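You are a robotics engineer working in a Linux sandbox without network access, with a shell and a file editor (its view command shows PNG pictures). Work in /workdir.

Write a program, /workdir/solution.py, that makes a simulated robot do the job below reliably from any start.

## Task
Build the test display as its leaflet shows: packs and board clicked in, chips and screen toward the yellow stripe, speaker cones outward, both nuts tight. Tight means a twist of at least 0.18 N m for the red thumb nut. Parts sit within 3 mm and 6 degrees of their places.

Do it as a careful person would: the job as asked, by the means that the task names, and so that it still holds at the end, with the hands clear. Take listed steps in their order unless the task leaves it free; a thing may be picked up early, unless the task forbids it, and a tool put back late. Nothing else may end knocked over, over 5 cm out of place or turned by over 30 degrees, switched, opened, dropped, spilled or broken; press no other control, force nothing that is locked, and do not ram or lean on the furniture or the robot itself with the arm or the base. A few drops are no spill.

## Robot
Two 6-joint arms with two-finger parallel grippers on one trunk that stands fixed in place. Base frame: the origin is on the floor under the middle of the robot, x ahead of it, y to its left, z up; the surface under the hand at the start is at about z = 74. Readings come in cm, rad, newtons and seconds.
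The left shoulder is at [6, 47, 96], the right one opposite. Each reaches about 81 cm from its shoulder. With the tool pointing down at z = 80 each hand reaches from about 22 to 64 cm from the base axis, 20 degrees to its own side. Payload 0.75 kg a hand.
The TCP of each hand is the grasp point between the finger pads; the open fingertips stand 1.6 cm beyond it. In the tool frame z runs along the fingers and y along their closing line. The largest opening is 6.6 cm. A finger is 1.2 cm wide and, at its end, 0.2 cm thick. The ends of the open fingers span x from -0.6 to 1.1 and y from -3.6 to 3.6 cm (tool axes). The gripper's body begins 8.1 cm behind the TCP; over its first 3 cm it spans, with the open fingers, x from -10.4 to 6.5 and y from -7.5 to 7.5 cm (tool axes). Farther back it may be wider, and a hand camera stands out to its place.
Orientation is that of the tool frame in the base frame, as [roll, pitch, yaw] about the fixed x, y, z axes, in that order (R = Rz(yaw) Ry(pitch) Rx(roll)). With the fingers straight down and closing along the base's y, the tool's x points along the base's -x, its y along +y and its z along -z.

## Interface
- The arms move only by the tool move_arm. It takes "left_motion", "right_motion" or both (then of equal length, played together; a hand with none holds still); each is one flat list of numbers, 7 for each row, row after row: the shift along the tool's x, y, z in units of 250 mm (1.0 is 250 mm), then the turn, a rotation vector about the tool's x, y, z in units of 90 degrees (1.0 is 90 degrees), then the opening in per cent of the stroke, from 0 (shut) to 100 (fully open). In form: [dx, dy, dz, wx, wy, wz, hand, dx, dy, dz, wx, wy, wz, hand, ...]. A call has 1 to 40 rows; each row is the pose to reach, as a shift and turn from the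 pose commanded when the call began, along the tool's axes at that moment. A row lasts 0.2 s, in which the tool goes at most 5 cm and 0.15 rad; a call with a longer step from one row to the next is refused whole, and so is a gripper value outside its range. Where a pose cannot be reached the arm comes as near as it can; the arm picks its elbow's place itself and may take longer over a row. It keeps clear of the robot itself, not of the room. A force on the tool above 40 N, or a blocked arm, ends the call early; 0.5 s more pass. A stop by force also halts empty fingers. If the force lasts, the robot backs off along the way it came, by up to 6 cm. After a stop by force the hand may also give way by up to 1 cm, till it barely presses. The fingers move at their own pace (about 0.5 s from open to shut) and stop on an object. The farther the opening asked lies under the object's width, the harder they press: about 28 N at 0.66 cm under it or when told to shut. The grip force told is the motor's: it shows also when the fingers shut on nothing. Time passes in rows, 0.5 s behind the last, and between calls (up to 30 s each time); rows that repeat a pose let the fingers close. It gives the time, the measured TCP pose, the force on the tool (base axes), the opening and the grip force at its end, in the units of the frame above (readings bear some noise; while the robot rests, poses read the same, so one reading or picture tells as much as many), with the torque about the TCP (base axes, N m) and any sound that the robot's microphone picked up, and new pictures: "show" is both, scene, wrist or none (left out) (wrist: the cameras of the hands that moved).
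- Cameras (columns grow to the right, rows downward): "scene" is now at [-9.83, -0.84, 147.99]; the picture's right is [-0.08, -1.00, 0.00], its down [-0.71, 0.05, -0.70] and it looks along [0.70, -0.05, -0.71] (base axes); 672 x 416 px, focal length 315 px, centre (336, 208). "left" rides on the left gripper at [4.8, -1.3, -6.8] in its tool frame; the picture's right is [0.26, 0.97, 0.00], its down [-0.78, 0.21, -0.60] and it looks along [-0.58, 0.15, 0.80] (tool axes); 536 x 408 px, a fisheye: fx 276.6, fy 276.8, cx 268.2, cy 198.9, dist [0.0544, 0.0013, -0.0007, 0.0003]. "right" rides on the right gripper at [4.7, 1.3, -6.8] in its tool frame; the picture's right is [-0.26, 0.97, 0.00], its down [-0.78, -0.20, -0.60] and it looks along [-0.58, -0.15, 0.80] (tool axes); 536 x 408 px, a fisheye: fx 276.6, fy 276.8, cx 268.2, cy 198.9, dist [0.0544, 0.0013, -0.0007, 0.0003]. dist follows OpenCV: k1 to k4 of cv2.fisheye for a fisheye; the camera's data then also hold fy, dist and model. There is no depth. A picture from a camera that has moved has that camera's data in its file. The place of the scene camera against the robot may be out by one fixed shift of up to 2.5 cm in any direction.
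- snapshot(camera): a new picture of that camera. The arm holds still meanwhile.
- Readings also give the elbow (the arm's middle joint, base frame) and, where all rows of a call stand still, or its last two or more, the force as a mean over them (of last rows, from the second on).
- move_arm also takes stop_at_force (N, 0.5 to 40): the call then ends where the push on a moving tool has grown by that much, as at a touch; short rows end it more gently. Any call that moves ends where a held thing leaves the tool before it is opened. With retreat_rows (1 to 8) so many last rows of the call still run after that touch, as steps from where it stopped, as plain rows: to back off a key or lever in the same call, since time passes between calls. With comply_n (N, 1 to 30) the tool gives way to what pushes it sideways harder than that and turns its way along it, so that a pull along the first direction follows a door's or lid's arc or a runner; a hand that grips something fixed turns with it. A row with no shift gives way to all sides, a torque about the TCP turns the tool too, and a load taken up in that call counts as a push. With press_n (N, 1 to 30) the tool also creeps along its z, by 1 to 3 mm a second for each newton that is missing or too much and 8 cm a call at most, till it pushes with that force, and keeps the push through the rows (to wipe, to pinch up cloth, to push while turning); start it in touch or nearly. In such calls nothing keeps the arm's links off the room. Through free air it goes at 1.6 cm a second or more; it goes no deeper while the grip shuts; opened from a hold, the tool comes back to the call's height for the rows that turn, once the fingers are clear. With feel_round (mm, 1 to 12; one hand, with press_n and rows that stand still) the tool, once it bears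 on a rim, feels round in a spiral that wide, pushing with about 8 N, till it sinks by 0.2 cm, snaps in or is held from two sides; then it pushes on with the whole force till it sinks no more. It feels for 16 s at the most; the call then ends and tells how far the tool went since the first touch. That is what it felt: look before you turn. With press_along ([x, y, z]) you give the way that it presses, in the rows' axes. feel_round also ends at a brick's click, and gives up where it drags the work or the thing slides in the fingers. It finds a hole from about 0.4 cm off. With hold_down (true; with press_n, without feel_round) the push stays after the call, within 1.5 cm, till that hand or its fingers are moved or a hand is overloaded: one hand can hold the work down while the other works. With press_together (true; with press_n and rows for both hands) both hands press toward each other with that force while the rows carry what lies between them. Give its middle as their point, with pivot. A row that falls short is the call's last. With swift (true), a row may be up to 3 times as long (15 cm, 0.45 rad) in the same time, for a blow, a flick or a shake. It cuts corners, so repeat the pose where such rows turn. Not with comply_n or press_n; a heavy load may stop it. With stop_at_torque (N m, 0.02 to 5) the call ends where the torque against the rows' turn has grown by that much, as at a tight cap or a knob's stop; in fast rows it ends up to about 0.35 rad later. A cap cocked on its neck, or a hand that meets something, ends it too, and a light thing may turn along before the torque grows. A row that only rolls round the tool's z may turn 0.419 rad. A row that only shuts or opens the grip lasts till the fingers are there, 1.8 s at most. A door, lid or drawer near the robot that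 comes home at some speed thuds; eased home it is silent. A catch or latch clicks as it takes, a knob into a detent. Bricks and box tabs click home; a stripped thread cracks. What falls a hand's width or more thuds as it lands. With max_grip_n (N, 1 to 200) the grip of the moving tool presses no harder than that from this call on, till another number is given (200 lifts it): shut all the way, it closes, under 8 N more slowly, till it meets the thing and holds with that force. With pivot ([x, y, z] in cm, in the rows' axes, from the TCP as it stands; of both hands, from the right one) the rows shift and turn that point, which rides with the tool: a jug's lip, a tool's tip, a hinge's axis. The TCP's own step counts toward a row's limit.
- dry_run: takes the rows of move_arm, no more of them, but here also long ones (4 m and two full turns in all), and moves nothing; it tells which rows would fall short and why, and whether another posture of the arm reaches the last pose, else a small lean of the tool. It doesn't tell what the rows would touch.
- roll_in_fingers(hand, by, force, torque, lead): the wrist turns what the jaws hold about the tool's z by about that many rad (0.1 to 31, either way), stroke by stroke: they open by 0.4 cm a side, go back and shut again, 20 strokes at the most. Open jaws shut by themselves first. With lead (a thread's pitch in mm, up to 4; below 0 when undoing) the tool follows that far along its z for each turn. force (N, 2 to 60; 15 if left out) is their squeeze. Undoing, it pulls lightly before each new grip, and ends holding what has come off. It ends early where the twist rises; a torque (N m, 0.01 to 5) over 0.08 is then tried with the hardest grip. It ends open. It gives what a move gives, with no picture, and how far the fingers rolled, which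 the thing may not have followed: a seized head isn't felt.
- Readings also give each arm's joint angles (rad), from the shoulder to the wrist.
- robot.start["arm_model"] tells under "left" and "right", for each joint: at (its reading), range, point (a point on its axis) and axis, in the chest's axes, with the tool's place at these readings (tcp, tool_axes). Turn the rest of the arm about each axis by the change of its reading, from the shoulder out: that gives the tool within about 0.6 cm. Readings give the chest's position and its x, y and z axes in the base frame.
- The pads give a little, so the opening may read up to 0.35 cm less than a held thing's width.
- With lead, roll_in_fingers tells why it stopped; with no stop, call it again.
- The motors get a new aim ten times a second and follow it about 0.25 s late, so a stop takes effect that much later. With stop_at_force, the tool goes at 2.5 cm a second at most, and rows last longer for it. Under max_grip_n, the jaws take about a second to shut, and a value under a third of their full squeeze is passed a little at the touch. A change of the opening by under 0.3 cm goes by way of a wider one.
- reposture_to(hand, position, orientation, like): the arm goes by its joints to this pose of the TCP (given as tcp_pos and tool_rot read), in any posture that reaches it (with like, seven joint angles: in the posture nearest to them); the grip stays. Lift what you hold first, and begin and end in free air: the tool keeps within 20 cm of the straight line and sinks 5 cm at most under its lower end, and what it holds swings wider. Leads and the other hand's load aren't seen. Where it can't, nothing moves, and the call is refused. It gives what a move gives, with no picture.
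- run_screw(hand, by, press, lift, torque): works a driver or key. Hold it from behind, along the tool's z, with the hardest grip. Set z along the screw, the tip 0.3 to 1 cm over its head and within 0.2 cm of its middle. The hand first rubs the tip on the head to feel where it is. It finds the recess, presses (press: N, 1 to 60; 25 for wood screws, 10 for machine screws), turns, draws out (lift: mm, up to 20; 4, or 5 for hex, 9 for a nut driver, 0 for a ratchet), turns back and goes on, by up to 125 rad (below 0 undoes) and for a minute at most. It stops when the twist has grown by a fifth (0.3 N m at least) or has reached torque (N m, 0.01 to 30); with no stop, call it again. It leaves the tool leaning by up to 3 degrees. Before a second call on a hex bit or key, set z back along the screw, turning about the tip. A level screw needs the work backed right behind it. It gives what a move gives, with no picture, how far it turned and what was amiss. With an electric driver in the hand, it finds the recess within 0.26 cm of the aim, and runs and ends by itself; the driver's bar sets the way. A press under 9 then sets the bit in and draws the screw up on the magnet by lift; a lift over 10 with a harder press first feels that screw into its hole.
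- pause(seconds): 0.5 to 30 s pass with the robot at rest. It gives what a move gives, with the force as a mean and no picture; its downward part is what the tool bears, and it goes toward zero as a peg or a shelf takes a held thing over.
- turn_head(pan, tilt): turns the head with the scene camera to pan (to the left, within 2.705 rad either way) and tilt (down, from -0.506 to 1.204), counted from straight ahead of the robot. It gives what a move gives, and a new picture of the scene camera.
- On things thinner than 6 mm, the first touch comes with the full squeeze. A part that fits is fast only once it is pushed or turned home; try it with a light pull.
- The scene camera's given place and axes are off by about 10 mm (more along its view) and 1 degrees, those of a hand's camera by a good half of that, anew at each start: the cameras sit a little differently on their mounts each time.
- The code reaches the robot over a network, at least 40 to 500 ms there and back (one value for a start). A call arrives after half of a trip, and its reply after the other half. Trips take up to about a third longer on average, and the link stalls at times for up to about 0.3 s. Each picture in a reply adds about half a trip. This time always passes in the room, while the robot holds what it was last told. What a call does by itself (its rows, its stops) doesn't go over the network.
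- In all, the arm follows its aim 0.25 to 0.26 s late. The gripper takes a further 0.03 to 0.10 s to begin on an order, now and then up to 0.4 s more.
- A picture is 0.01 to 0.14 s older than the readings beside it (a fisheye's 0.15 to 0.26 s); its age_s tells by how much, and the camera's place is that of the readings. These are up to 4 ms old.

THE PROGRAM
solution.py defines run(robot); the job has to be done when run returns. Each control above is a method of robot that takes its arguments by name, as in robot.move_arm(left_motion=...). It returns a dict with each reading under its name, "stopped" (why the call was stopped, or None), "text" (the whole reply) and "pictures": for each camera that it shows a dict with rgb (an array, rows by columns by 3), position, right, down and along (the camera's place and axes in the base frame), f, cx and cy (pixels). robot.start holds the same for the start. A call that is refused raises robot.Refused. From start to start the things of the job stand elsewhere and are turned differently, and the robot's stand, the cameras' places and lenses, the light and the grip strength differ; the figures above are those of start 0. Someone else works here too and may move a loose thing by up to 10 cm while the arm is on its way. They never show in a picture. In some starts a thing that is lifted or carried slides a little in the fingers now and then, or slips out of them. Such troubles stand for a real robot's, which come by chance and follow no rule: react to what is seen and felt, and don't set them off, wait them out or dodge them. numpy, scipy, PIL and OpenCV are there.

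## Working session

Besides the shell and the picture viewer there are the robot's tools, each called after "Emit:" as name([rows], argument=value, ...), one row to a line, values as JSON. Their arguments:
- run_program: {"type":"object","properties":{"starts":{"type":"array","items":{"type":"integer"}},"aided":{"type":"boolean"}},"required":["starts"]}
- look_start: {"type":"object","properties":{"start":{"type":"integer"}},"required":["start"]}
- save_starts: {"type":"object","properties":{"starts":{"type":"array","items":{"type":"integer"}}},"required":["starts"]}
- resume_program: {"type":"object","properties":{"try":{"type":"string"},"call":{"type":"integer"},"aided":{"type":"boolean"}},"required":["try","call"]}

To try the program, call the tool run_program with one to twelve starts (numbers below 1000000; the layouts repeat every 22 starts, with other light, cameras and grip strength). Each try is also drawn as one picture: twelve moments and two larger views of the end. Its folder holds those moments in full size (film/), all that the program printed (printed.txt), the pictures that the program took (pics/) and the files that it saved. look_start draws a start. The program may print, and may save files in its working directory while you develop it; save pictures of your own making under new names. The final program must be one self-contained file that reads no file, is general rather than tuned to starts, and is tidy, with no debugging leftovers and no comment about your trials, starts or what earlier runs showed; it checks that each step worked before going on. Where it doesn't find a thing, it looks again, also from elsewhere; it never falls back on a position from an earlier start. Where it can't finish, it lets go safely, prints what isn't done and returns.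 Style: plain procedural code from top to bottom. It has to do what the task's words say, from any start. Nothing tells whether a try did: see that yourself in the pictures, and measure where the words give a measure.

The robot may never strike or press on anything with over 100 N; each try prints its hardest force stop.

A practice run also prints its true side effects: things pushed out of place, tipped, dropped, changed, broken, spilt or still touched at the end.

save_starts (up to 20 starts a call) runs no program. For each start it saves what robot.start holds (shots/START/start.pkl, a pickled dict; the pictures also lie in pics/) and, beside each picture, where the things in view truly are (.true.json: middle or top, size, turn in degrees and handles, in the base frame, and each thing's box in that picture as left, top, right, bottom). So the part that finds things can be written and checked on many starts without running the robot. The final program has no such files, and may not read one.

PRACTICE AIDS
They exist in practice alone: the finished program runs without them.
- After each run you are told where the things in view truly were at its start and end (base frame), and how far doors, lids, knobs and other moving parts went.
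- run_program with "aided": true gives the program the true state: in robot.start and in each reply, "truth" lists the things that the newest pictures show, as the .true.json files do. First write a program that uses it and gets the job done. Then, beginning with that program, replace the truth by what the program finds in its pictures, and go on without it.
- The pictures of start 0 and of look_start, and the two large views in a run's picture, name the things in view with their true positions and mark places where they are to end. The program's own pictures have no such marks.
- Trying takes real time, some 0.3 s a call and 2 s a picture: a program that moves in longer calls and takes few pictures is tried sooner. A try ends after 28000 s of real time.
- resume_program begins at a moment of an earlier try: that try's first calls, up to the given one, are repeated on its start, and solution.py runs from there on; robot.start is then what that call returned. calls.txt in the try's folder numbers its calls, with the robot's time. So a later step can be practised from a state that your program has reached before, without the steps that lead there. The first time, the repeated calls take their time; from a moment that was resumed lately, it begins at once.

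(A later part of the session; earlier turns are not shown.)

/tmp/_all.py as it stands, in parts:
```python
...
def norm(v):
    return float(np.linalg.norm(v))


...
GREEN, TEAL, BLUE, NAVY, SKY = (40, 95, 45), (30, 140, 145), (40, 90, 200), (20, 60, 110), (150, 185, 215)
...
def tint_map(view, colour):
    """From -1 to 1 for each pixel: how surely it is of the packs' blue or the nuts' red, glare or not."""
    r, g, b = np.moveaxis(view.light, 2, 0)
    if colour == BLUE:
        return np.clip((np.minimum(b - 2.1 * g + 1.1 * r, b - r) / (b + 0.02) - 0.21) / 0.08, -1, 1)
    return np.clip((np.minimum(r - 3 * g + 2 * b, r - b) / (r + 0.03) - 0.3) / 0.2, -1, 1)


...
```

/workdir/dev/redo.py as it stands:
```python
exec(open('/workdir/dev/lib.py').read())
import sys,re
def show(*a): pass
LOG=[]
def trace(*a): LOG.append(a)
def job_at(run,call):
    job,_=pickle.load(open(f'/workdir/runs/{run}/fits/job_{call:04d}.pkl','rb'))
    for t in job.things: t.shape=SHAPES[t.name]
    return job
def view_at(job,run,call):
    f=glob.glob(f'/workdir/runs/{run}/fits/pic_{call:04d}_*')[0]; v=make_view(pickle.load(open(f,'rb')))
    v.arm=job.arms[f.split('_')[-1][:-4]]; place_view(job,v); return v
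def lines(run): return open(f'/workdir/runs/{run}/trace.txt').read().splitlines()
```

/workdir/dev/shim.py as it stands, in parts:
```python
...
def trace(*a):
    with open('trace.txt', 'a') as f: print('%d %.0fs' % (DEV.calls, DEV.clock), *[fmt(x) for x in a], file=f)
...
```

```bash
cd /workdir && grep -h "ATTEMPT" runs/017*/trace.txt | awk '{print $4,$5,$6}' | sort | uniq -c; grep -n "slipped\|left the tool\|heard" runs/01[237]*/trace.txt | grep -v snap | cut -c1-160; python3 - <<'EOF'
import re,glob,numpy as np
for f in sorted(glob.glob('runs/01[37]*/trace.txt')):
    part=None
    for l in open(f):
        m=re.search(r'MOVE .* (\w+) (left|right) -?\d+ (True|False)',l)
        if m: part=m.group(1)
        m=re.search(r'hover \d .* grip \[(.*)\]',l)
        if m:
            v=np.array(m.group(1).split(),float)
            if np.abs(v[:3]).max()>4.5 or np.abs(v[3:]).max()>2.5: print(f[5:16],part,l.strip())
        m=re.search(r'gripped \S+ \[(.*)\]',l)
        if m and np.abs(np.array(m.group(1).split(),float)[:3]).max()>2.5: print(f[5:16],part,l.strip())
        if 'RELEASED' in l:
            v=np.array(re.search(r'\[(.*?)\]',l).group(1).split(),float)
            if 'False' in l or np.linalg.norm(v[:3])>2.2 or np.linalg.norm(v[3:])>2.5: print(f[5:16],part,l.strip())
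        if 'UNSEEN' in l and 'measure base' not in l and ' 0.00 0 ' not in l: print(f[5:16],part,l.strip())
EOF
```

```text
     11 board 0 True
     11 lid 0 True
     21 nut 0 True
      5 pack 0 False
     21 pack 0 True
      1 pack 0.12 True
     11 post 0 False
     41 post 0 True
      3 post 0.12 True
     11 screen 0 True
      1 speaker 0 False
     25 speaker 0 True
     11 wall 0 True
runs/012_start22/trace.txt:56:64 156s heard: pop
runs/012_start22/trace.txt:75:78 178s heard: pop
runs/012_start22/trace.txt:94:92 201s heard: pop
runs/012_start22/trace.txt:115:108 226s heard: pop
runs/012_start22/trace.txt:134:122 248s heard: pop
runs/012_start22/trace.txt:154:137 271s heard: pop
runs/012_start22/trace.txt:190:183 386s heard: pop
runs/012_start22/trace.txt:210:198 409s heard: pop
runs/012_start22/trace.txt:231:214 434s heard: pop
runs/012_start22/trace.txt:251:229 457s heard: pop
runs/012_start22/trace.txt:271:244 480s heard: pop
runs/012_start22/trace.txt:290:258 503s heard: pop
runs/012_start22/trace.txt:370:335 660s heard: pop
runs/012_start22/trace.txt:401:357 697s heard: pop
runs/012_start22/trace.txt:420:371 719s heard: pop
runs/012_start22/trace.txt:484:433 837s heard: pop
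runs/012_start22/trace.txt:515:455 874s heard: pop
runs/012_start22/trace.txt:546:477 910s heard: pop
runs/012_start22/trace.txt:675:594 1132s heard: pop
runs/012_start22/trace.txt:708:618 1170s heard: pop
runs/012_start22/trace.txt:726:631 1191s heard: pop
runs/012_start22/trace.txt:744:644 1212s heard: pop
runs/012_start22/trace.txt:779:686 1293s heard: pop
runs/012_start22/trace.txt:797:699 1314s heard: pop
runs/012_start22/trace.txt:816:713 1336s heard: pop
runs/012_start22/trace.txt:834:726 1357s heard: pop
runs/012_start22/trace.txt:852:739 1378s heard: pop
runs/012_start22/trace.txt:870:752 1399s heard: pop
runs/012_start22/trace.txt:903:792 1478s heard: pop
runs/012_start22/trace.txt:921:805 1499s heard: pop
runs/012_start22/trace.txt:939:818 1520s heard: pop
runs/012_start22/trace.txt:969:839 1555s heard: pop
runs/012_start22/trace.txt:1031:888 1643s heard: pop
runs/012_start22/trace.txt:1049:901 1664s heard: pop
runs/012_start22/trace.txt:1068:915 1686s heard: pop
runs/012_start22/trace.txt:1086:928 1707s heard: pop
runs/012_start23/trace.txt:68:70 158s heard: pop
runs/012_start23/trace.txt:88:85 182s heard: pop
runs/012_start23/trace.txt:109:102 208s heard: pop
runs/012_start23/trace.txt:136:121 236s heard: pop
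runs/012_start23/trace.txt:164:140 263s heard: pop
runs/012_start23/trace.txt:316:290 544s heard: pop
runs/012_start23/trace.txt:336:305 568s heard: pop
runs/012_start33/trace.txt:53:59 137s heard: pop
runs/012_start33/trace.txt:74:75 162s heard: pop
runs/012_start33/trace.txt:95:91 186s heard: pop
runs/012_start33/trace.txt:141:128 257s heard: pop
runs/012_start33/trace.txt:159:141 278s heard: pop
runs/012_start33/trace.txt:177:154 299s heard: pop
runs/012_start33/trace.txt:196:168 321s heard: pop
runs/012_start33/trace.txt:215:182 343s heard: pop
runs/012_start33/trace.txt:233:195 364s heard: pop
runs/012_start33/trace.txt:267:236 449s heard: pop
runs/012_start33/trace.txt:286:250 472s heard: pop
runs/012_start33/trace.txt:304:263 492s heard: pop
runs/012_start33/trace.txt:325:279 517s heard: pop
runs/012_start33/trace.txt:344:293 539s heard: pop
runs/012_start33/trace.txt:362:306 560s heard: pop
runs/012_start33/trace.txt:394:345 646s heard: pop
runs/012_start33/trace.txt:412:358 667s heard: pop
runs/012_start33/trace.txt:431:372 689s heard: pop
runs/012_start33/trace.txt:450:386 711s heard: pop
runs/012_start33/trace.txt:470:401 735s heard: pop
runs/012_start33/trace.txt:489:415 757s heard: pop
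runs/012_start36/trace.txt:56:62 135s heard: pop
runs/012_start36/trace.txt:94:106 220s heard: pop
runs/012_start36/trace.txt:114:121 243s heard: pop
runs/012_start36/trace.txt:216:203 387s heard: pop
runs/012_start36/trace.txt:249:227 425s heard: pop
runs/012_start36/trace.txt:267:240 446s heard: pop
runs/012_start36/trace.txt:289:257 472s heard: pop
runs/012_start36/trace.txt:323:298 552s heard: pop
runs/012_start36/trace.txt:342:312 574s heard: pop
runs/012_start36/trace.txt:361:326 597s heard: pop
runs/012_start36/trace.txt:380:340 619s heard: pop
runs/012_start36/trace.txt:433:384 696s heard: pop
runs/012_start36/trace.txt:451:397 717s heard: pop
runs/012_start36/trace.txt:471:412 740s heard: pop
runs/012_start36/trace.txt:490:426 762s heard: pop
runs/012_start36/trace.txt:510:441 786s heard: pop
runs/012_start36/trace.txt:562:485 871s heard: thud, thud
runs/017_start29/trace.txt:662:625 1380s TROUBLE the nut slipped out
runs/017_start37/trace.txt:129:136 321s STOPPED stopped in row 8 (right hand): the held thing left the tool; the commanded pose is now the measured one
runs/017_start37/trace.txt:130:138 324s TROUBLE the right arm was stopped: stopped in row 8 (right hand): the held thing left the tool; the commanded pose is no
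013_start22 screen 399 824s hover 0 [-0.27 -4.05 -1.63] grip [-3.48 0.06 -0.67 -0.04 -2.83 0.02]
013_start22 screen 424 875s hover 0 [0.29 -5.67 -3.60] grip [-5.59 0.05 -2.24 -0.03 -5.15 0.01]
013_start22 screen 441 898s hover 0 [0.02 -11.1 -10.0] grip [-11.0 0.05 -3.42 -0.03 -10.4 -0.00]
013_start22 screen 454 917s hover 0 [-0.82 -9.24 -7.67] grip [-7.71 0.03 -3.72 -0.02 -7.87 -0.01]
013_start22 screen 466 934s hover 0 [-2.22 -8.90 -9.42] grip [-7.04 0.02 -4.93 -0.01 -8.29 -0.01]
013_start22 screen 523 1046s hover 0 [-0.43 -7.76 -5.07] grip [-6.62 0.06 -1.32 -0.04 -6.00 0.02]
013_start22 screen 534 1062s hover 0 [-0.80 -7.38 -6.12] grip [-7.27 0.02 -1.67 -0.01 -6.74 -0.01]
013_start22 screen 561 1113s hover 0 [-0.41 -11.2 -9.34] grip [-10.7 0.03 -3.56 -0.02 -9.68 -0.00]
013_start22 screen 574 1132s hover 0 [-1.38 -8.99 -6.92] grip [-7.08 0.03 -3.88 -0.02 -7.52 -0.00]
013_start22 screen 586 1149s hover 0 [-1.65 -7.86 -7.61] grip [-6.08 -0.02 -4.05 0.03 -6.98 -0.01]
013_start22 screen 638 1253s hover 0 [-0.67 -6.90 -5.02] grip [-6.62 0.06 -1.30 -0.04 -6.07 0.01]
013_start22 screen 650 1271s hover 0 [-1.21 -7.27 -4.03] grip [-6.49 0.03 -1.85 -0.02 -5.99 -0.00]
013_start22 screen 662 1288s hover 0 [-0.09 -7.89 -4.55] grip [-6.87 0.05 -3.07 -0.03 -6.32 0.00]
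013_start22 screen 674 1306s hover 0 [-0.90 -8.55 -6.22] grip [-6.81 0.02 -3.31 -0.01 -6.98 -0.00]
013_start22 screen 686 1323s hover 0 [-0.86 -8.86 -6.42] grip [-7.21 0.05 -5.33 -0.03 -7.95 -0.02]
013_start22 screen 717 1383s hover 0 [-1.12 -8.86 -1.82] grip [-4.18 0.01 -5.28 0.01 -3.58 -0.03]
013_start23 board 117 256s measure board left 0.30 106 [0.79 0.15 -0.39 0.07 -0.21 0.37] UNSEEN
013_start23 screen 592 1266s measure screen left 0.24 198 [41.6 0.77 0.70 -0.06 -0.10 0.26] UNSEEN
013_start23 screen 594 1270s measure screen left 0.30 192 [12.4 -14.6 0.40 0.10 -0.00 1.29] UNSEEN
013_start23 screen 596 1275s measure screen left 0.28 88 [-27.0 -1.36 -0.03 -0.01 0.05 -0.01] UNSEEN
013_start23 screen 602 1289s measure screen left 0.29 253 [9.73 -0.17 0.22 -0.33 3.12 -0.11] UNSEEN
013_start23 screen 604 1292s measure screen left 0.27 256 [-5.03 2.51 -0.79 -0.29 -3.38 0.62] UNSEEN
013_start23 screen 608 1297s measure screen left 0.24 199 [40.5 1.61 0.63 -0.04 -0.08 0.12] UNSEEN
013_start23 screen 610 1301s measure screen left 0.28 192 [12.8 -14.6 0.49 0.06 -0.00 1.99] UNSEEN
013_start23 screen 612 1306s measure screen left 0.31 111 [-5.52 4.75 0.06 0.01 -0.03 -1.44] UNSEEN
013_start23 screen 618 1319s measure screen left 0.32 249 [10.5 -0.15 -0.62 -0.08 3.15 -0.07] UNSEEN
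013_start23 screen 620 1322s measure screen left 0.26 241 [-3.83 3.00 -0.91 -0.11 -3.50 1.04] UNSEEN
013_start23 screen 624 1327s measure screen left 0.24 197 [41.3 1.73 0.60 -0.05 -0.12 -0.03] UNSEEN
013_start23 screen 628 1336s measure screen left 0.20 269 [-0.20 3.17 -0.38 -0.05 0.09 2.76] UNSEEN
013_start23 screen 630 1338s measure screen left 0.17 244 [-2.07 4.85 -0.92 -0.47 1.03 3.07] UNSEEN
013_start23 screen 634 1344s measure screen left 0.20 198 [32.8 9.53 0.21 -0.01 -0.06 0.36] UNSEEN
013_start23 screen 636 1348s measure screen left 0.23 198 [0.13 -2.90 0.98 0.06 0.22 2.34] UNSEEN
013_start23 screen 638 1352s measure screen left 0.13 112 [11.9 -3.41 0.05 -0.02 -0.01 4.97] UNSEEN
013_start23 screen 644 1365s measure screen left 0.24 279 [0.81 6.36 -0.22 -0.04 -0.23 1.55] UNSEEN
013_start23 screen 646 1368s measure screen left 0.18 269 [-1.32 4.62 0.75 -0.51 0.09 2.88] UNSEEN
013_start23 screen 650 1373s measure screen left 0.21 197 [33.0 9.69 0.05 0.02 -0.07 0.64] UNSEEN
013_start23 screen 652 1377s measure screen left 0.33 198 [0.58 -3.94 -1.78 -0.09 -0.26 0.20] UNSEEN
013_start23 screen 654 1382s measure screen left 0.12 110 [12.0 -3.68 0.06 -0.01 0.01 4.82] UNSEEN
013_start23 screen 660 1395s measure screen left 0.19 250 [-3.08 5.98 -0.22 -0.10 -0.89 0.08] UNSEEN
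013_start23 screen 662 1397s measure screen left 0.17 244 [-1.88 4.79 -0.93 -0.33 0.85 3.09] UNSEEN
013_start25 nut 78 202s measure nut left 0.29 13 [0.94 0.53 -1.95 0.01 0.06 0.02] UNSEEN
013_start25 nut 78 202s hover 0 [0.29 -2.38 -1.00] grip [-2.44 -0.04 1.77 0.01 -3.11 0.00]
013_start25 nut 81 204s measure nut left 0.44 14 [-0.03 0.18 -0.83 0.01 0.01 0.01] UNSEEN
013_start25 pack 146 339s hover 0 [-0.77 -2.98 0.79] grip [2.76 -0.12 -0.97 0.14 3.01 -0.02]
013_start25 screen 433 927s measure screen right 0.36 259 [0.74 -0.58 0.47 -1.07 -0.37 -0.03] UNSEEN
013_start25 screen 444 943s measure screen right 0.36 258 [0.86 -3.22 -0.53 -1.82 -0.08 -0.26] UNSEEN
013_start25 screen 446 943s measure screen right 0.35 259 [0.44 -3.32 0.10 -2.58 0.05 -0.43] UNSEEN
013_start25 screen 449 948s measure screen right 0.35 213 [1.08 -3.25 -2.85 -5.07 -0.14 -0.96] UNSEEN
013_start25 screen 455 960s hover 0 [-0.13 -3.16 -3.03] grip [-1.38 0.09 2.47 -0.08 -3.16 0.02]
013_start25 screen 485 1019s measure screen right 0.38 261 [0.75 0.18 1.48 1.40 -0.23 0.27] UNSEEN
013_start25 screen 501 1050s measure screen left 0.29 135 [-0.52 -0.32 0.68 0.54 -0.04 2.48] UNSEEN
013_start25 screen 501 1050s RELEASED True [1.94 0.90 0.82 -0.04 -4.03 -0.15] base [41.2 -9.50] -0.24
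013_start26 pack 99 217s hover 0 [2.98 -0.25 0.29] grip [1.62 -0.07 -1.23 0.07 2.79 0.00]
013_start26 board 253 470s hover 0 [-0.03 -2.30 2.17] grip [-2.74 0.09 -2.67 -0.09 -2.56 0.01]
013_start26 board 277 523s measure board left 0.18 174 [-21.5 10.9 -0.36 -0.01 0.04 0.78] UNSEEN
013_start26 board 279 526s measure board left 0.23 145 [4.02 4.25 -0.14 -0.00 -0.00 0.83] UNSEEN
013_start26 board 283 534s measure board left 0.22 229 [2.10 4.56 -0.42 -0.13 1.37 0.34] UNSEEN
013_start26 board 285 537s measure board left 0.21 231 [-11.5 -4.89 -0.55 0.07 -0.89 -0.14] UNSEEN
013_start26 board 289 542s measure board left 0.20 173 [-18.6 0.60 -0.41 0.01 0.02 0.42] UNSEEN
013_start26 board 291 546s measure board left 0.33 127 [1.04 -9.04 -0.64 -0.01 0.03 0.45] UNSEEN
013_start26 board 295 554s measure board left 0.26 216 [-1.43 1.77 0.62 0.07 -0.01 0.06] UNSEEN
013_start26 board 297 556s measure board left 0.20 230 [-11.5 -6.60 -0.62 -0.05 -0.93 -0.15] UNSEEN
013_start26 board 301 562s measure board left 0.19 168 [-18.0 -3.48 -0.26 -0.02 0.04 0.11] UNSEEN
013_start26 board 303 565s measure board left 0.33 128 [0.82 -12.0 -0.53 -0.03 0.03 -0.07] UNSEEN
013_start26 board 307 573s measure board left 0.22 229 [-0.57 2.52 0.50 -0.01 -0.06 -0.19] UNSEEN
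013_start26 board 309 576s measure board left 0.20 230 [-11.9 -6.50 -0.68 0.11 -1.05 -0.24] UNSEEN
013_start26 board 313 581s measure board left 0.17 169 [-17.9 -2.42 -0.25 -0.01 0.03 0.41] UNSEEN
013_start26 board 315 585s measure board left 0.22 143 [1.87 -12.9 -0.11 -0.02 0.06 -0.23] UNSEEN
013_start26 board 319 593s measure board left 0.18 231 [0.74 0.92 0.26 0.19 -0.31 0.66] UNSEEN
013_start26 board 321 595s measure board left 0.21 229 [-10.1 -7.43 -0.71 0.21 -2.03 -0.04] UNSEEN
013_start26 board 325 601s measure board left 0.20 169 [-17.2 -3.57 -0.29 -0.01 0.03 0.26] UNSEEN
013_start26 board 327 604s measure board left 0.23 127 [1.55 -13.0 -0.23 -0.01 0.01 -0.31] UNSEEN
013_start26 board 331 612s measure board left 0.24 232 [-1.25 1.74 0.46 0.07 0.17 0.38] UNSEEN
013_start26 board 333 615s measure board left 0.20 231 [-12.0 -7.47 -0.62 -0.14 0.33 0.13] UNSEEN
013_start26 board 337 620s measure board left 0.19 168 [-17.2 -3.29 -0.16 -0.03 0.03 0.17] UNSEEN
013_start26 board 339 624s measure board left 0.20 131 [0.39 -0.11 -0.04 -0.00 0.01 0.63] UNSEEN
013_start26 board 343 632s measure board left 0.24 218 [-1.11 2.82 0.73 -0.01 0.82 0.22] UNSEEN
013_start26 board 345 634s measure board left 0.20 230 [-10.8 -6.70 -0.62 0.18 -1.26 0.06] UNSEEN
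013_start26 board 349 639s measure board left 0.18 169 [-16.7 -2.79 -0.33 0.00 0.02 0.35] UNSEEN
013_start26 board 351 643s measure board left 0.33 127 [2.60 -12.1 -0.65 -0.01 0.03 0.07] UNSEEN
013_start26 board 355 651s measure board left 0.21 233 [-0.73 0.06 0.14 0.09 0.39 0.17] UNSEEN
013_start26 board 357 653s measure board left 0.20 230 [-11.8 -9.11 -0.46 0.00 -0.21 -0.36] UNSEEN
013_start26 board 361 659s measure board left 0.20 167 [-17.0 -6.02 -0.16 -0.03 0.03 -0.37] UNSEEN
013_start26 board 363 662s measure board left 0.33 128 [1.84 -14.2 -0.50 -0.03 0.03 -0.23] UNSEEN
013_start26 board 367 670s measure board left 0.23 231 [-1.15 0.84 0.84 -0.06 0.41 -0.08] UNSEEN
013_start26 board 369 673s measure board left 0.20 230 [-10.8 -7.70 -0.47 0.15 -1.53 -0.50] UNSEEN
013_start26 board 373 678s measure board left 0.19 168 [-16.9 -4.37 -0.26 -0.01 0.04 -0.06] UNSEEN
013_start26 board 375 682s measure board left 0.23 135 [4.68 -13.5 -0.40 0.00 0.02 6.00] UNSEEN
013_start33 board 114 245s hover 0 [1.68 1.03 -6.89] grip [1.46 -0.16 4.93 0.14 0.45 -0.01]
013_start33 screen 377 776s measure screen left 0.24 159 [0.39 0.22 -0.49 -0.46 0.53 -1.32] UNSEEN
013_start35 pack 134 339s hover 0 [-2.02 2.40 0.25] grip [2.69 0.02 -2.43 -0.01 3.57 -0.00]
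013_start35 pack 143 349s RELEASED True [-0.45 2.25 -1.59 -0.61 -0.14 0.10] base [36.6 -4.37] 1.04
013_start35 pack 146 360s RELEASED True [-1.01 0.65 -2.86 -1.11 0.21 0.23] base [36.6 -4.39] 1.03
013_start35 pack 148 363s RELEASED True [-1.28 0.98 -2.65 -1.14 0.41 0.35] base [36.6 -4.41] 1.05
013_start35 board 203 471s measure board left 0.33 103 [0.72 -0.22 -0.07 0.05 -0.39 -0.25] UNSEEN
013_start35 screen 453 967s hover 0 [-1.72 3.69 9.90] grip [6.73 0.11 -0.93 -0.08 5.83 0.04]
013_start35 screen 468 992s measure screen left 0.34 116 [1.28 0.00 -1.06 -0.15 0.73 -0.50] UNSEEN
013_start35 screen 468 992s RELEASED True [1.54 1.05 1.06 -0.22 -4.19 -0.64] base [36.6 -4.32] 0.77
013_start36 pack 77 176s hover 0 [-2.60 0.24 0.66] grip [2.55 -0.11 -1.14 0.09 4.00 -0.02]
013_start36 screen 417 829s hover 0 [0.84 -5.00 -4.48] grip [-5.66 0.10 -0.97 -0.07 -5.34 0.01]
013_start36 screen 432 854s RELEASED True [1.97 -1.57 -0.25 -0.41 -1.65 -1.16] base [36.1 6.49] 0.65
013_start38 post 207 419s RELEASED True [-0.24 -0.42 2.30 0.21 0.11 -0.20] base [46.3 -8.99] -0.09
013_start38 wall 396 782s gripped 0.44 [-2.79 1.15 -0.02 -0.49 -0.24 -0.53]
013_start38 screen 424 838s gripped 0.48 [-3.32 -0.62 -0.97 0.29 -0.37 -0.39]
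013_start38 screen 443 878s measure screen right 0.09 73 [-1.85 1.32 1.95 -0.35 -1.38 -0.84] UNSEEN
013_start38 screen 443 878s RELEASED True [2.07 1.35 0.61 0.49 -2.91 0.34] base [46.3 -9.02] 0.18
017_start27 board 138 305s RELEASED True [0.71 0.54 0.56 -0.09 4.77 -0.31] base [41.0 -0.25] -0.01
017_start28 board 142 304s measure board left 0.34 102 [-0.93 -0.19 0.65 -0.17 -1.44 -1.79] UNSEEN
017_start28 screen 425 877s RELEASED True [4.37 0.70 -2.85 -0.43 2.58 -0.33] base [42.0 5.93] 0.57
017_start28 nut 471 964s RELEASED True [3.17 -1.49 -3.96 -0.08 -1.34 0.64] base [41.8 5.97] -0.07
017_start28 nut 474 974s RELEASED True [-3.24 0.16 0.41 0.02 -0.08 -0.13] base [41.9 5.99] 0.12
017_start28 nut 476 978s RELEASED True [-2.30 -1.39 -1.81 0.00 -0.17 -0.01] base [41.9 6.00] 0.13
017_start29 pack 106 248s hover 0 [-3.34 -1.44 -0.88] grip [-2.70 -0.03 -2.49 0.02 -3.04 0.03]
017_start29 pack 115 257s RELEASED True [-1.91 1.42 -2.41 -0.16 0.10 -0.09] base [41.6 0.23] 0.62
017_start29 pack 118 264s RELEASED True [-1.68 -0.04 -3.33 -1.34 -0.24 -0.25] base [41.6 0.25] 0.73
017_start29 pack 120 268s RELEASED True [-0.90 -1.14 -2.11 -0.66 -1.06 0.03] base [41.7 0.30] 0.71
017_start29 nut 491 1022s measure nut left 0.23 11 [0.49 0.57 -1.55 0.03 -0.02 -0.00] UNSEEN
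017_start29 nut 525 1087s RELEASED True [0.78 -0.79 -2.03 0.00 0.14 0.04] base [41.7 0.29] 0.46
017_start30 nut 549 1067s RELEASED True [1.12 1.75 -0.85 -0.59 0.32 -0.08] base [41.0 0.79] -0.05
017_start30 nut 564 1101s measure nut right 0.34 25 [0.11 -0.41 -1.48 -0.10 -0.00 -0.00] UNSEEN
017_start31 post 229 449s RELEASED True [0.00 -0.37 2.64 0.52 0.05 -0.02] base [36.6 -3.93] -0.44
017_start31 lid 427 840s gripped 1.29 [-0.16 -1.11 -2.88 0.41 0.02 0.01]
017_start31 nut 535 1136s gripped 2.32 [0.33 2.75 -0.95 -0.57 0.17 0.21]
017_start32 pack 76 179s gripped 1.92 [-1.15 3.15 -1.34 -0.82 -0.23 -0.04]
017_start32 post 148 320s measure post right 0.33 102 [-1.13 2.26 1.11 -0.40 0.08 0.03] UNSEEN
017_start32 post 148 320s RELEASED True [-5.23 -1.21 1.60 0.10 -0.35 1.13] base [46.5 -3.54] -0.35
017_start32 nut 421 857s RELEASED True [-1.51 -1.23 2.97 0.47 1.61 -0.85] base [46.6 -3.47] -0.11
017_start32 nut 543 1176s RELEASED True [-0.43 1.08 -2.32 0.28 -0.30 -0.01] base [46.6 -3.53] -0.27
017_start34 pack 122 316s hover 0 [-1.84 0.78 0.28] grip [2.08 0.11 -1.64 -0.10 3.48 0.05]
017_start34 board 186 442s measure board left 0.35 185 [2.62 0.16 -1.11 -0.24 1.46 -2.46] UNSEEN
017_start37 nut 477 986s gripped 2.31 [2.65 1.27 -1.15 0.17 0.38 -0.17]
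017_start37 nut 493 1019s measure nut left 0.48 12 [-0.79 -0.44 -0.59 0.01 0.01 -0.01] UNSEEN
017_start37 nut 614 1282s measure nut right 0.37 22 [-0.51 0.81 -1.38 0.16 0.07 0.01] UNSEEN
017_start39 pack 49 130s hover 0 [-2.09 1.01 -0.00] grip [3.17 0.04 -0.73 -0.03 3.91 0.00]
017_start39 pack 58 140s RELEASED True [0.22 3.53 -1.44 0.47 0.44 1.26] base [40.9 -9.50] 0.33
017_start39 pack 61 149s RELEASED True [0.47 2.49 -1.87 -1.32 -0.50 0.58] base [40.9 -9.61] 0.39
017_start39 pack 63 152s RELEASED True [0.44 1.38 -2.98 -1.02 -0.35 1.15] base [40.9 -9.66] 0.32
017_start40 pack 84 206s RELEASED True [0.93 2.31 -2.27 0.86 -0.09 0.47] base [34.8 -14.4] 0.72
017_start40 pack 87 217s RELEASED True [1.47 1.18 -3.33 0.57 0.17 0.47] base [34.8 -14.5] 0.71
017_start40 pack 89 220s RELEASED True [1.61 2.05 -2.48 0.35 0.25 0.40] base [34.7 -14.5] 0.73
017_start40 pack 128 340s hover 0 [-2.15 2.04 -1.53] grip [3.11 0.03 -2.23 -0.04 4.90 0.02]
017_start40 pack 137 350s RELEASED True [-2.03 0.79 -1.13 -3.40 -2.06 0.99] base [34.8 -14.5] 0.82
017_start40 speaker 310 709s hover 0 [0.66 1.58 -4.70] grip [1.05 -0.08 5.86 0.05 -0.65 -0.02]
017_start40 wall 369 837s hover 0 [1.16 -2.01 -4.74] grip [-3.61 -0.22 5.52 0.33 -0.39 -0.08]
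017_start40 nut 540 1286s RELEASED True [-0.63 0.96 -2.01 0.09 -0.18 -0.04] base [34.8 -14.6] 1.19
017_start40 nut 610 1527s RELEASED True [0.12 -0.31 2.56 0.22 0.02 0.75] base [34.7 -14.6] 0.45
017_start42 board 131 309s measure board left 0.33 103 [1.52 0.15 -0.93 -0.03 -0.12 0.22] UNSEEN
017_start42 speaker 290 658s gripped 0.43 [0.72 -0.44 2.61 0.19 0.26 -0.44]
```

```bash
cd /workdir && for f in runs/017*/trace.txt; do echo -n "${f:9:7}: "; awk '/SCREW/{printf "\n    %s %s %s: ",$4,$5,$6} / twist /{printf "%s(%s) ",$5,$6} / stroke /&&/True/{printf "snug@%s ",$4}' $f; echo; done
```

```text
start27: 
    left 76 0.00: snug@39.20 0.16(2.33) 0.30(2.33) 0.29(2.33) 0.28(2.33) 0.34(2.33) 0.40(2.33) 
start28: 
    left 76 0.00: snug@38.35 0.21(2.29) 0.18(2.29) 0.27(2.29) 0.25(2.29) 0.28(2.29) 0.31(2.31) 0.34(2.31) 0.36(2.31) 0.46(2.31) 
    right 42 9.00: snug@38.87 -0.02(2.33) 0.15(2.31) 0.27(2.29) 0.26(2.29) 0.33(2.29) 0.36(2.29) 0.41(2.29) 
start29: 
    left 76 0.00: snug@38.98 0.02(2.38) 0.07(2.32) 0.22(2.30) 0.29(2.30) 0.29(2.30) 0.30(2.30) 0.32(2.30) 0.34(2.30) 0.44(2.30) 
    right 76 0.00: snug@38.98 0.06(2.41) -0.05(2.35) 0.13(2.32) 0.21(2.30) 0.27(2.30) 0.30(2.30) 0.33(2.30) 0.35(2.30) 0.39(2.30) 
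start30: 
    left 76 0.00: snug@38.35 0.17(2.35) 0.21(2.35) 0.19(2.35) 0.28(2.35) 0.32(2.35) 0.36(2.35) 0.45(2.35) 
    right 76 0.00: snug@38.98 0.01(2.41) 0.00(2.38) 0.06(2.35) 0.27(2.31) 0.26(2.31) 0.28(2.31) 0.30(2.35) 0.33(2.35) 0.42(2.35) 
start31: 
    left 76 0.00: snug@38.42 0.11(2.32) 0.17(2.32) 0.19(2.32) 0.24(2.32) 0.28(2.32) 0.34(2.32) 0.38(2.32) 0.38(2.32) 
    right 76 0.00: snug@38.35 0.18(2.32) 0.24(2.32) 0.31(2.32) 0.28(2.32) 0.38(2.32) 0.41(2.32) 
start32: 
    left 76 0.00: snug@38.98 -0.04(2.42) -0.10(2.36) 0.06(2.33) 0.20(2.29) 0.23(2.29) 0.24(2.29) 0.27(2.29) 0.29(2.29) 0.33(2.29) 0.31(2.33) 0.42(2.33) 
    right 76 0.00: snug@38.98 0.19(2.48) 0.23(2.48) 0.25(2.48) 0.19(2.48) -0.05(2.42) 0.16(2.39) 0.04(2.33) 0.10(2.33) 0.24(2.29) 0.25(2.29) 0.25(2.29) snug@40.13 0.29(2.42) 0.31(2.45) 0.31(2.45) 0.24(2.48) 0.32(2.48) 0.24(2.48) 0.06(2.45) 0.16(2.42) 0.02(2.36) 0.14(2.33) 0.19(2.29) 0.30(2.29) 0.39(2.33) 
start34: 
    left 76 0.00: snug@38.98 0.18(2.47) 0.08(2.43) -0.04(2.39) -0.08(2.34) 0.12(2.32) 0.16(2.30) 0.25(2.30) 0.30(2.30) 0.33(2.30) 0.33(2.30) 0.41(2.32) 
    right 76 0.00: snug@38.29 0.20(2.36) 0.25(2.36) 0.28(2.36) 0.36(2.36) 0.32(2.36) 0.44(2.36) 
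start37: 
    left 76 0.00: snug@39.20 0.26(2.41) 0.28(2.41) 0.34(2.41) 0.38(2.41) 
    right 76 0.00: snug@38.16 0.18(2.47) 0.19(2.47) 0.26(2.47) 0.26(2.47) 0.33(2.47) 0.34(2.47) 0.28(2.48) 0.28(2.48) 0.18(2.48) 0.13(2.47) 0.02(2.40) 0.05(2.36) 0.07(2.31) 0.18(2.30) 0.35(2.31) 0.39(2.31) 
start39: 
    right 76 0.00: snug@39.26 0.20(2.30) 0.22(2.30) 0.19(2.30) 0.31(2.30) 0.27(2.32) 0.31(2.32) 0.35(2.32) 0.36(2.34) 0.31(2.38) 
    right 76 0.00: snug@39.07 0.23(2.47) 0.26(2.47) 0.26(2.47) 0.28(2.48) 0.27(2.48) 0.15(2.48) -0.07(2.45) 0.09(2.41) 0.03(2.36) 0.05(2.32) 0.21(2.30) 0.28(2.30) 0.31(2.32) 0.28(2.32) 0.22(2.29) 0.37(2.29) 
start40: 
    right 76 0.00: snug@39.46 -0.12(2.33) 0.16(2.31) 0.22(2.31) 0.23(2.31) 0.37(2.31) 0.38(2.31) 
    right 76 0.00: snug@38.98 0.09(2.48) 0.14(2.46) 0.09(2.44) -0.07(2.35) 0.02(2.31) 0.17(2.31) 0.29(2.31) 0.30(2.31) 0.41(2.31) 
start42: 
    left 76 0.00: snug@39.65 0.15(2.49) 0.11(2.49) 0.15(2.49) 0.14(2.49) 0.01(2.41) -0.04(2.35) 0.12(2.32) 0.20(2.32) 0.24(2.32) 0.26(2.32) 0.23(2.35) snug@41.60 0.24(2.49) 0.20(2.49) 0.21(2.49) 0.18(2.49) 0.11(2.49) 0.02(2.46) 0.02(2.41) -0.01(2.35) 0.14(2.32) 0.31(2.32) 0.30(2.32) 0.32(2.32) 0.25(2.35) 0.23(2.38) 0.34(2.41) 0.28(2.44) 0.29(2.38) 
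    right 76 0.00: snug@38.98 0.03(2.44) -0.03(2.35) 0.14(2.32) 0.17(2.32) 0.21(2.32) 0.34(2.32) 0.30(2.32) 0.33(2.32) 0.41(2.32) 
```

```bash
cd /workdir && python3 - <<'EOF'
import re,glob
for f in sorted(glob.glob('runs/017*/trace.txt')):
    L=open(f).read().split('MOVE')
    for blk in L[1:]:
        if 'post 0 False' in blk and blk.count('ATTEMPT')>=3:
            print(f[9:16],'\n'.join(l[:120] for l in blk.splitlines() if re.search('post (left|right)|hover|sunk|ATTEMPT|slid|gripped',l) and 'UNSEEN' not in l))
EOF
```

```text
start31  back right post post right 0 True
186 381s measure post right 0.62 150 [0.86 0.24 -0.65 -0.15 0.49 0.08] 
188 385s measure post right 0.42 138 [-0.65 2.02 -0.99 -0.06 1.50 0.14] 
192 391s gripped 1.94 [-1.12 -0.20 -1.73 0.01 -0.32 0.17]
198 405s measure post left 0.60 86 [-0.06 -0.17 -1.30 -0.38 0.01 -0.07] 
198 405s hover 0 [0.44 0.56 -1.23] grip [0.16 0.01 1.14 -0.01 0.31 0.01]
198 405s hovering [0.44 0.56 3.77] [-0.03 0.30 -0.23]
199 407s sunk [0.46 -0.70 -1.41] [-0.25 0.43 -0.07]
200 409s hovering [-1.70 0.45 -1.17] [-0.69 0.62 -0.00]
201 411s sunk [0.34 -1.41 -1.42] [-0.26 0.25 -0.18]
202 412s hovering [0.44 0.59 -0.90] [-0.41 0.43 0.34]
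203 414s sunk [0.88 0.41 -1.40] [-0.31 0.43 -0.24]
204 416s ATTEMPT post 0 False
208 418s measure post left 0.61 86 [-0.14 -1.35 0.21 -0.59 0.07 -0.03] 
208 418s hover 0 [-1.74 -0.82 1.22] grip [1.20 0.05 -0.20 -0.04 0.55 0.00]
209 419s hovering [-0.35 0.78 6.42] [-0.55 0.11 0.11]
210 422s sunk [0.72 -0.05 -1.26] [-0.73 0.24 -0.41]
211 423s hovering [-1.68 1.32 -0.90] [-1.22 0.54 0.11]
212 425s sunk [1.76 -1.69 -1.07] [-0.62 -0.01 0.10]
213 426s hovering [-0.50 0.47 -0.92] [-1.00 0.42 -0.12]
214 429s sunk [0.60 -0.58 -1.14] [-0.83 0.23 0.10]
215 430s ATTEMPT post 0 False
219 432s measure post left 0.61 85 [0.34 3.40 0.69 0.78 0.00 -0.04] 
219 432s hover 0 [3.22 -1.80 0.66] grip [-3.18 -0.08 -0.60 0.04 -0.83 0.02]
220 434s hovering [0.63 -0.36 5.09] [0.55 0.21 0.07]
221 436s sunk [-0.62 1.17 -7.21] [-0.38 1.12 -0.23]
222 438s slid [0.48 0.65 68.4] [-0.30 0.09 -0.15] 1.94
223 440s slid [0.68 0.76 41.4] [-0.32 0.06 -0.11] 1.94
224 442s slid [0.72 0.94 14.6] [-0.23 0.01 -0.18] 1.94
225 445s slid [1.20 0.80 1.29] [-0.05 0.10 0.01] 1.94
225 445s ATTEMPT post 0.12 True
228 449s measure post left 0.54 44 [0.40 -0.22 3.12 0.29 0.38 0.64] 
229 449s measure post right 0.60 106 [-0.44 0.50 -0.88 0.20 -0.27 -0.21] 
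start34  back right post post right 0 True
217 508s measure post right 0.76 156 [2.51 2.89 1.53 0.13 -0.32 0.36] 
219 512s measure post right 0.43 141 [0.21 0.85 -0.24 0.01 -0.06 -0.49] 
223 520s gripped 1.92 [-0.21 0.64 -1.90 -0.09 -0.11 -0.04]
229 534s measure post left 0.58 83 [-0.08 -2.13 -1.44 -2.28 0.17 -0.02] 
229 534s hover 0 [-1.68 -0.23 -1.17] grip [1.69 0.08 1.23 -0.07 1.82 0.01]
232 539s hovering [-0.18 1.04 3.58] [-0.30 0.10 0.09]
233 541s sunk [1.83 -2.16 -1.40] [0.07 -0.17 -0.28]
234 543s hovering [-1.92 1.25 -0.99] [-0.68 0.41 -0.01]
235 545s sunk [1.66 -0.03 -1.23] [-0.13 -0.03 0.24]
236 546s hovering [-0.63 -0.73 -1.09] [-0.30 0.09 -0.15]
237 549s sunk [-0.08 -1.09 -1.61] [-0.26 -0.03 -0.27]
238 550s ATTEMPT post 0 False
242 553s measure post left 0.62 86 [-0.02 -1.18 -0.19 -1.04 0.11 -0.06] 
242 553s hover 0 [-1.85 0.02 -0.83] grip [0.91 0.04 0.11 -0.04 0.86 0.01]
244 557s hovering [0.73 -0.56 5.67] [0.48 -0.33 -0.18]
245 559s sunk [-0.17 -0.24 -2.04] [-0.17 0.23 -0.14]
246 561s hovering [-0.99 0.45 -1.56] [-0.18 0.00 0.13]
247 563s sunk [0.41 -0.96 -1.84] [0.21 -0.25 0.10]
248 565s hovering [-1.01 2.16 -1.09] [-0.34 0.18 0.14]
249 567s sunk [1.92 -0.19 -1.53] [0.30 -0.28 -0.30]
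250 569s ATTEMPT post 0 False
254 571s measure post left 0.62 81 [0.25 4.02 0.76 0.71 0.10 0.01] 
254 571s hover 0 [3.94 -1.14 3.02] grip [-3.70 -0.05 -0.46 0.01 -0.78 0.01]
258 578s hovering [0.05 -0.54 4.20] [0.06 -0.35 0.30]
259 580s sunk [-0.01 1.04 -5.24] [-0.62 0.13 -0.19]
260 582s slid [5.02 -0.64 74.0] [0.70 -0.13 0.03] 1.92
261 585s slid [3.89 -0.20 50.5] [0.42 -0.01 -0.06] 1.92
262 587s slid [3.15 0.32 25.3] [0.36 0.09 -0.09] 1.92
263 590s slid [2.22 0.74 -0.55] [0.10 0.28 0.18] 1.92
263 590s ATTEMPT post 0.12 True
266 594s measure post left 0.62 49 [0.44 -0.23 -0.98 -0.23 -0.22 0.44] 
267 594s measure post right 0.58 115 [-0.17 0.48 -0.14 0.59 0.15 -0.43] 
start37  front right post post right 0 True
283 605s measure post right 0.62 159 [-0.21 2.03 -0.73 0.10 -0.01 0.74] 
285 609s measure post right 0.49 140 [-2.42 -0.88 -0.84 -0.98 1.95 1.27] 
290 617s gripped 1.92 [-0.68 -0.11 -1.65 0.04 -0.16 -0.46]
296 630s measure post left 0.56 98 [0.11 -1.68 -1.98 -1.84 0.07 -0.03] 
296 630s hover 0 [-0.53 0.03 -2.17] grip [1.08 0.02 1.63 -0.03 1.38 0.01]
297 632s hovering [-0.09 -0.18 5.10] [-0.24 0.32 -0.28]
298 634s sunk [0.84 -0.58 -0.81] [-0.13 0.32 0.12]
299 635s hovering [-1.62 0.91 -0.59] [-0.64 0.78 -0.28]
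300 638s sunk [0.79 -1.01 -0.91] [-0.24 0.38 0.23]
301 639s hovering [-0.01 -0.43 -0.70] [-0.24 0.44 -0.17]
302 641s sunk [-0.26 -0.23 -0.80] [-0.35 0.44 -0.17]
303 643s ATTEMPT post 0 False
307 646s measure post left 0.57 98 [-0.04 -1.83 -0.58 -0.88 0.00 -0.06] 
307 646s hover 0 [-2.06 0.37 -0.97] grip [1.49 0.02 0.42 -0.02 0.78 0.01]
308 648s hovering [0.14 0.73 4.90] [0.06 -0.10 -0.07]
309 650s sunk [1.04 0.18 -1.42] [0.00 0.25 0.00]
310 652s hovering [-0.25 0.15 -1.11] [-0.23 0.31 0.00]
311 654s sunk [0.57 -0.29 -1.32] [-0.05 0.19 -0.17]
312 655s hovering [-1.85 0.67 -0.80] [-0.45 0.48 -0.16]
313 658s sunk [1.15 -1.85 -1.32] [0.17 0.01 0.28]
314 659s ATTEMPT post 0 False
318 662s measure post left 0.60 102 [0.70 1.71 1.36 -0.24 -0.04 0.00] 
318 662s hover 0 [3.45 -0.54 2.82] grip [-2.30 -0.14 -1.28 0.09 -0.16 0.01]
319 664s hovering [0.02 -0.08 4.14] [-0.27 0.32 0.17]
320 666s sunk [-2.56 0.73 -7.95] [-1.18 1.35 -0.10]
321 669s slid [-0.36 0.13 61.9] [-0.21 -0.11 -0.07] 1.92
322 671s slid [0.23 0.72 35.5] [-0.32 0.01 0.04] 1.92
323 673s slid [0.47 0.90 9.14] [-0.32 -0.12 0.04] 1.92
324 675s slid [0.34 1.16 0.32] [-0.32 0.00 0.44] 1.92
324 675s ATTEMPT post 0.12 True
327 680s measure post left 0.69 58 [-0.53 0.26 -0.33 0.10 -0.10 -0.00] 
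328 680s measure post right 0.55 106 [0.63 0.21 0.01 -0.25 0.01 0.34] 
```

```bash
cd /workdir && cat > /tmp/t4.py <<'EOF'
exec(open('/workdir/dev/redo.py').read())
ims=[]
for run in ('017_start31','017_start37','017_start39'):
    for n in (32,34):
        job=job_at(run,n); v=view_at(job,run,n)
        a=cv2.rotate(v.rgb[...,::-1].copy(),cv2.ROTATE_180); t=cv2.rotate(np.uint8((tint_map(v,BLUE)+1)*127),cv2.ROTATE_180)
        ims+= [a[100:], cv2.cvtColor(t,cv2.COLOR_GRAY2BGR)[100:]]
cv2.imwrite('v/m.png',cv2.resize(np.vstack([np.hstack(ims[i:i+4]) for i in (0,4,8)]),None,fx=.8,fy=.8,interpolation=cv2.INTER_AREA))
EOF
python3 /tmp/t4.py; sed -n 1,75p src/d_vision.py; cat dev/t19.py
```

```text
# ----------------------------------------------------------------------------------------------
# Pictures, and fitting the shapes' edges to them
# ----------------------------------------------------------------------------------------------
OPPONENT = np.float32([[0.5, 1.0, 0.5], [0.9, -1.0, 0.5], [0.2, 0.0, -1.0]])  # brightness, red, yellow
OPPONENT[:, 1:] *= 1.5
WHITENESS = 1.6


def make_view(picture):
    T = pose(picture["position"], np.column_stack([picture["right"], picture["down"], picture["along"]]))
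    U, _, V = np.linalg.svd(T[:3, :3])
    T[:3, :3] = U @ V
    rgb = np.asarray(picture["rgb"], np.float32)
    return Record(T=T, rgb=rgb, light=cv2.GaussianBlur((rgb / 255) ** 2.2, (0, 0), 0.6), slopes={},
                  focal=np.array([picture["f"], picture.get("fy", picture["f"])]),
                  centre=np.array([picture["cx"], picture["cy"]]) - 0.5, dist=picture.get("dist"),
                  hands=[], table=thing("table", TABLE, np.eye(4)))


def bend(view, angle):
    a2, k = angle * angle, view.dist
    return angle * (1 + a2 * (k[0] + a2 * (k[1] + a2 * (k[2] + a2 * k[3]))))


def project(view, points):
    local = (np.asarray(points, float) - view.T[:3, 3]) @ view.T[:3, :3]
    if view.dist is None:
        return local[..., :2] / np.maximum(local[..., 2:], 1e-3) * view.focal + view.centre
    r = np.maximum(np.linalg.norm(local[..., :2], axis=-1, keepdims=True), 1e-9)
    return local[..., :2] / r * bend(view, np.minimum(np.arctan2(r, local[..., 2:]), 1.7)) * view.focal + view.centre


def rays_of(view, pixels):
    xy = (np.asarray(pixels, float) - view.centre) / view.focal
    r = np.maximum(np.linalg.norm(xy, axis=-1, keepdims=True), 1e-9)
    angle = np.arctan(r) if view.dist is None else r
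    if view.dist is not None:
        for _ in range(6):
            angle = angle * r / bend(view, angle)
    return np.concatenate([xy / r * np.sin(angle), np.cos(angle)], -1) @ view.T[:3, :3].T


def on_level(view, pixels, z):
    rays = rays_of(view, pixels)
    return view.T[:3, 3] + rays * (z - view.T[2, 3]) / np.minimum(rays[..., 2:], -1e-3)


def in_picture(view, pixels, margin=4):
    height, width = view.rgb.shape[:2]
    inside = (pixels.min(-1) > margin) & (pixels[..., 0] < width - margin) & (pixels[..., 1] < height - margin)
    return inside & (np.linalg.norm(pixels - view.centre, axis=-1) < (1e4 if view.dist is None else 315))


def pixel_values(image, pixels):
    flat = pixels.reshape(-1, 2).astype(np.float32)
    flat = np.vstack([flat, np.zeros((-len(flat) % 512, 2), np.float32)]).reshape(-1, 512, 2)
    values = cv2.remap(image, flat, None, cv2.INTER_LINEAR, borderMode=cv2.BORDER_REPLICATE)
    return values.reshape(flat.shape[0] * 512, -1)[:pixels.size // 2].reshape(*pixels.shape[:-1], -1)


def pixel_shifts(view, points):
    """How each point's pixel moves as the point moves: N x 2 x 3."""
    here = project(view, points)
    return here, np.stack([(project(view, points + e * 1e-3) - here) * 1e3 for e in np.eye(3)], -1)


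def lit(colour, normal, rays):
    """The colour that a face shows; the screen mirrors the pale room where it is seen at a slant."""
    plain = colour * (0.66 + 0.34 * np.maximum(normal[:, 2:], 0) + 0.12 * np.minimum(normal[:, 2:], 0))
    glossy = (colour == GLASS).all(1) | (colour == NAVY).all(1)
    glare = (glossy * (1 - np.abs((normal * rays).sum(1))) ** 5)[:, None]
    return (plain ** 2.2 + glare * 200 ** 2.2) ** 0.4545


exec(open('/workdir/dev/lib.py').read())
def show(*a): pass
PAIRS={3:(66,62,65),12:(64,72,70),14:(63,65,59),17:(65,60,67),18:(68,65,62)}
ims=[];L=[]
for s in map(int,sys.argv[1:]):
    TT,views,arms=pickle.load(open(f'/workdir/dev/cal_006_start{s}.pkl','rb'))
    job=Record(things=[thing(n,SHAPES[n],T) for n,T,t in TT if n in SHAPES and n not in('pack','nut')],back=70)
    tray=[t for t in job.things if t.name=='tray'][0]
    V=[]
    for i in PAIRS[s]:
        v=[v for v in views if v['i']==i][0]; view=make_view(v['pic']); view.T=v['T']; view.hands=[thing('fingers',f,v['tool']) for f in finger_shapes(round(v['w'],2))]; V.append(view)
    new=[]; print(s,[(n,np.round(T[:2,3],1).tolist(),round(t)) for n,T,t in TT if n in('pack','nut')])
    for kind in('pack','nut'):
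        for k in range(3):
            t0=time.time(); part=search_loose(job,V,kind,tray.T[:3,3],18); print('   %.1fs'%(time.time()-t0),part is not None)
            if not part: break
            job.things.append(part); new.append(part)
    for view in V: ims.append(overlay(view,new,in_the_way(job,view,new),1.0)); L.append(s)
tile(ims,3,labels=L)[ WARN:0@0.448] global loadsave.cpp:1063 imwrite_ Unsupported depth image for selected encoder is fallbacked to CV_8U.
```

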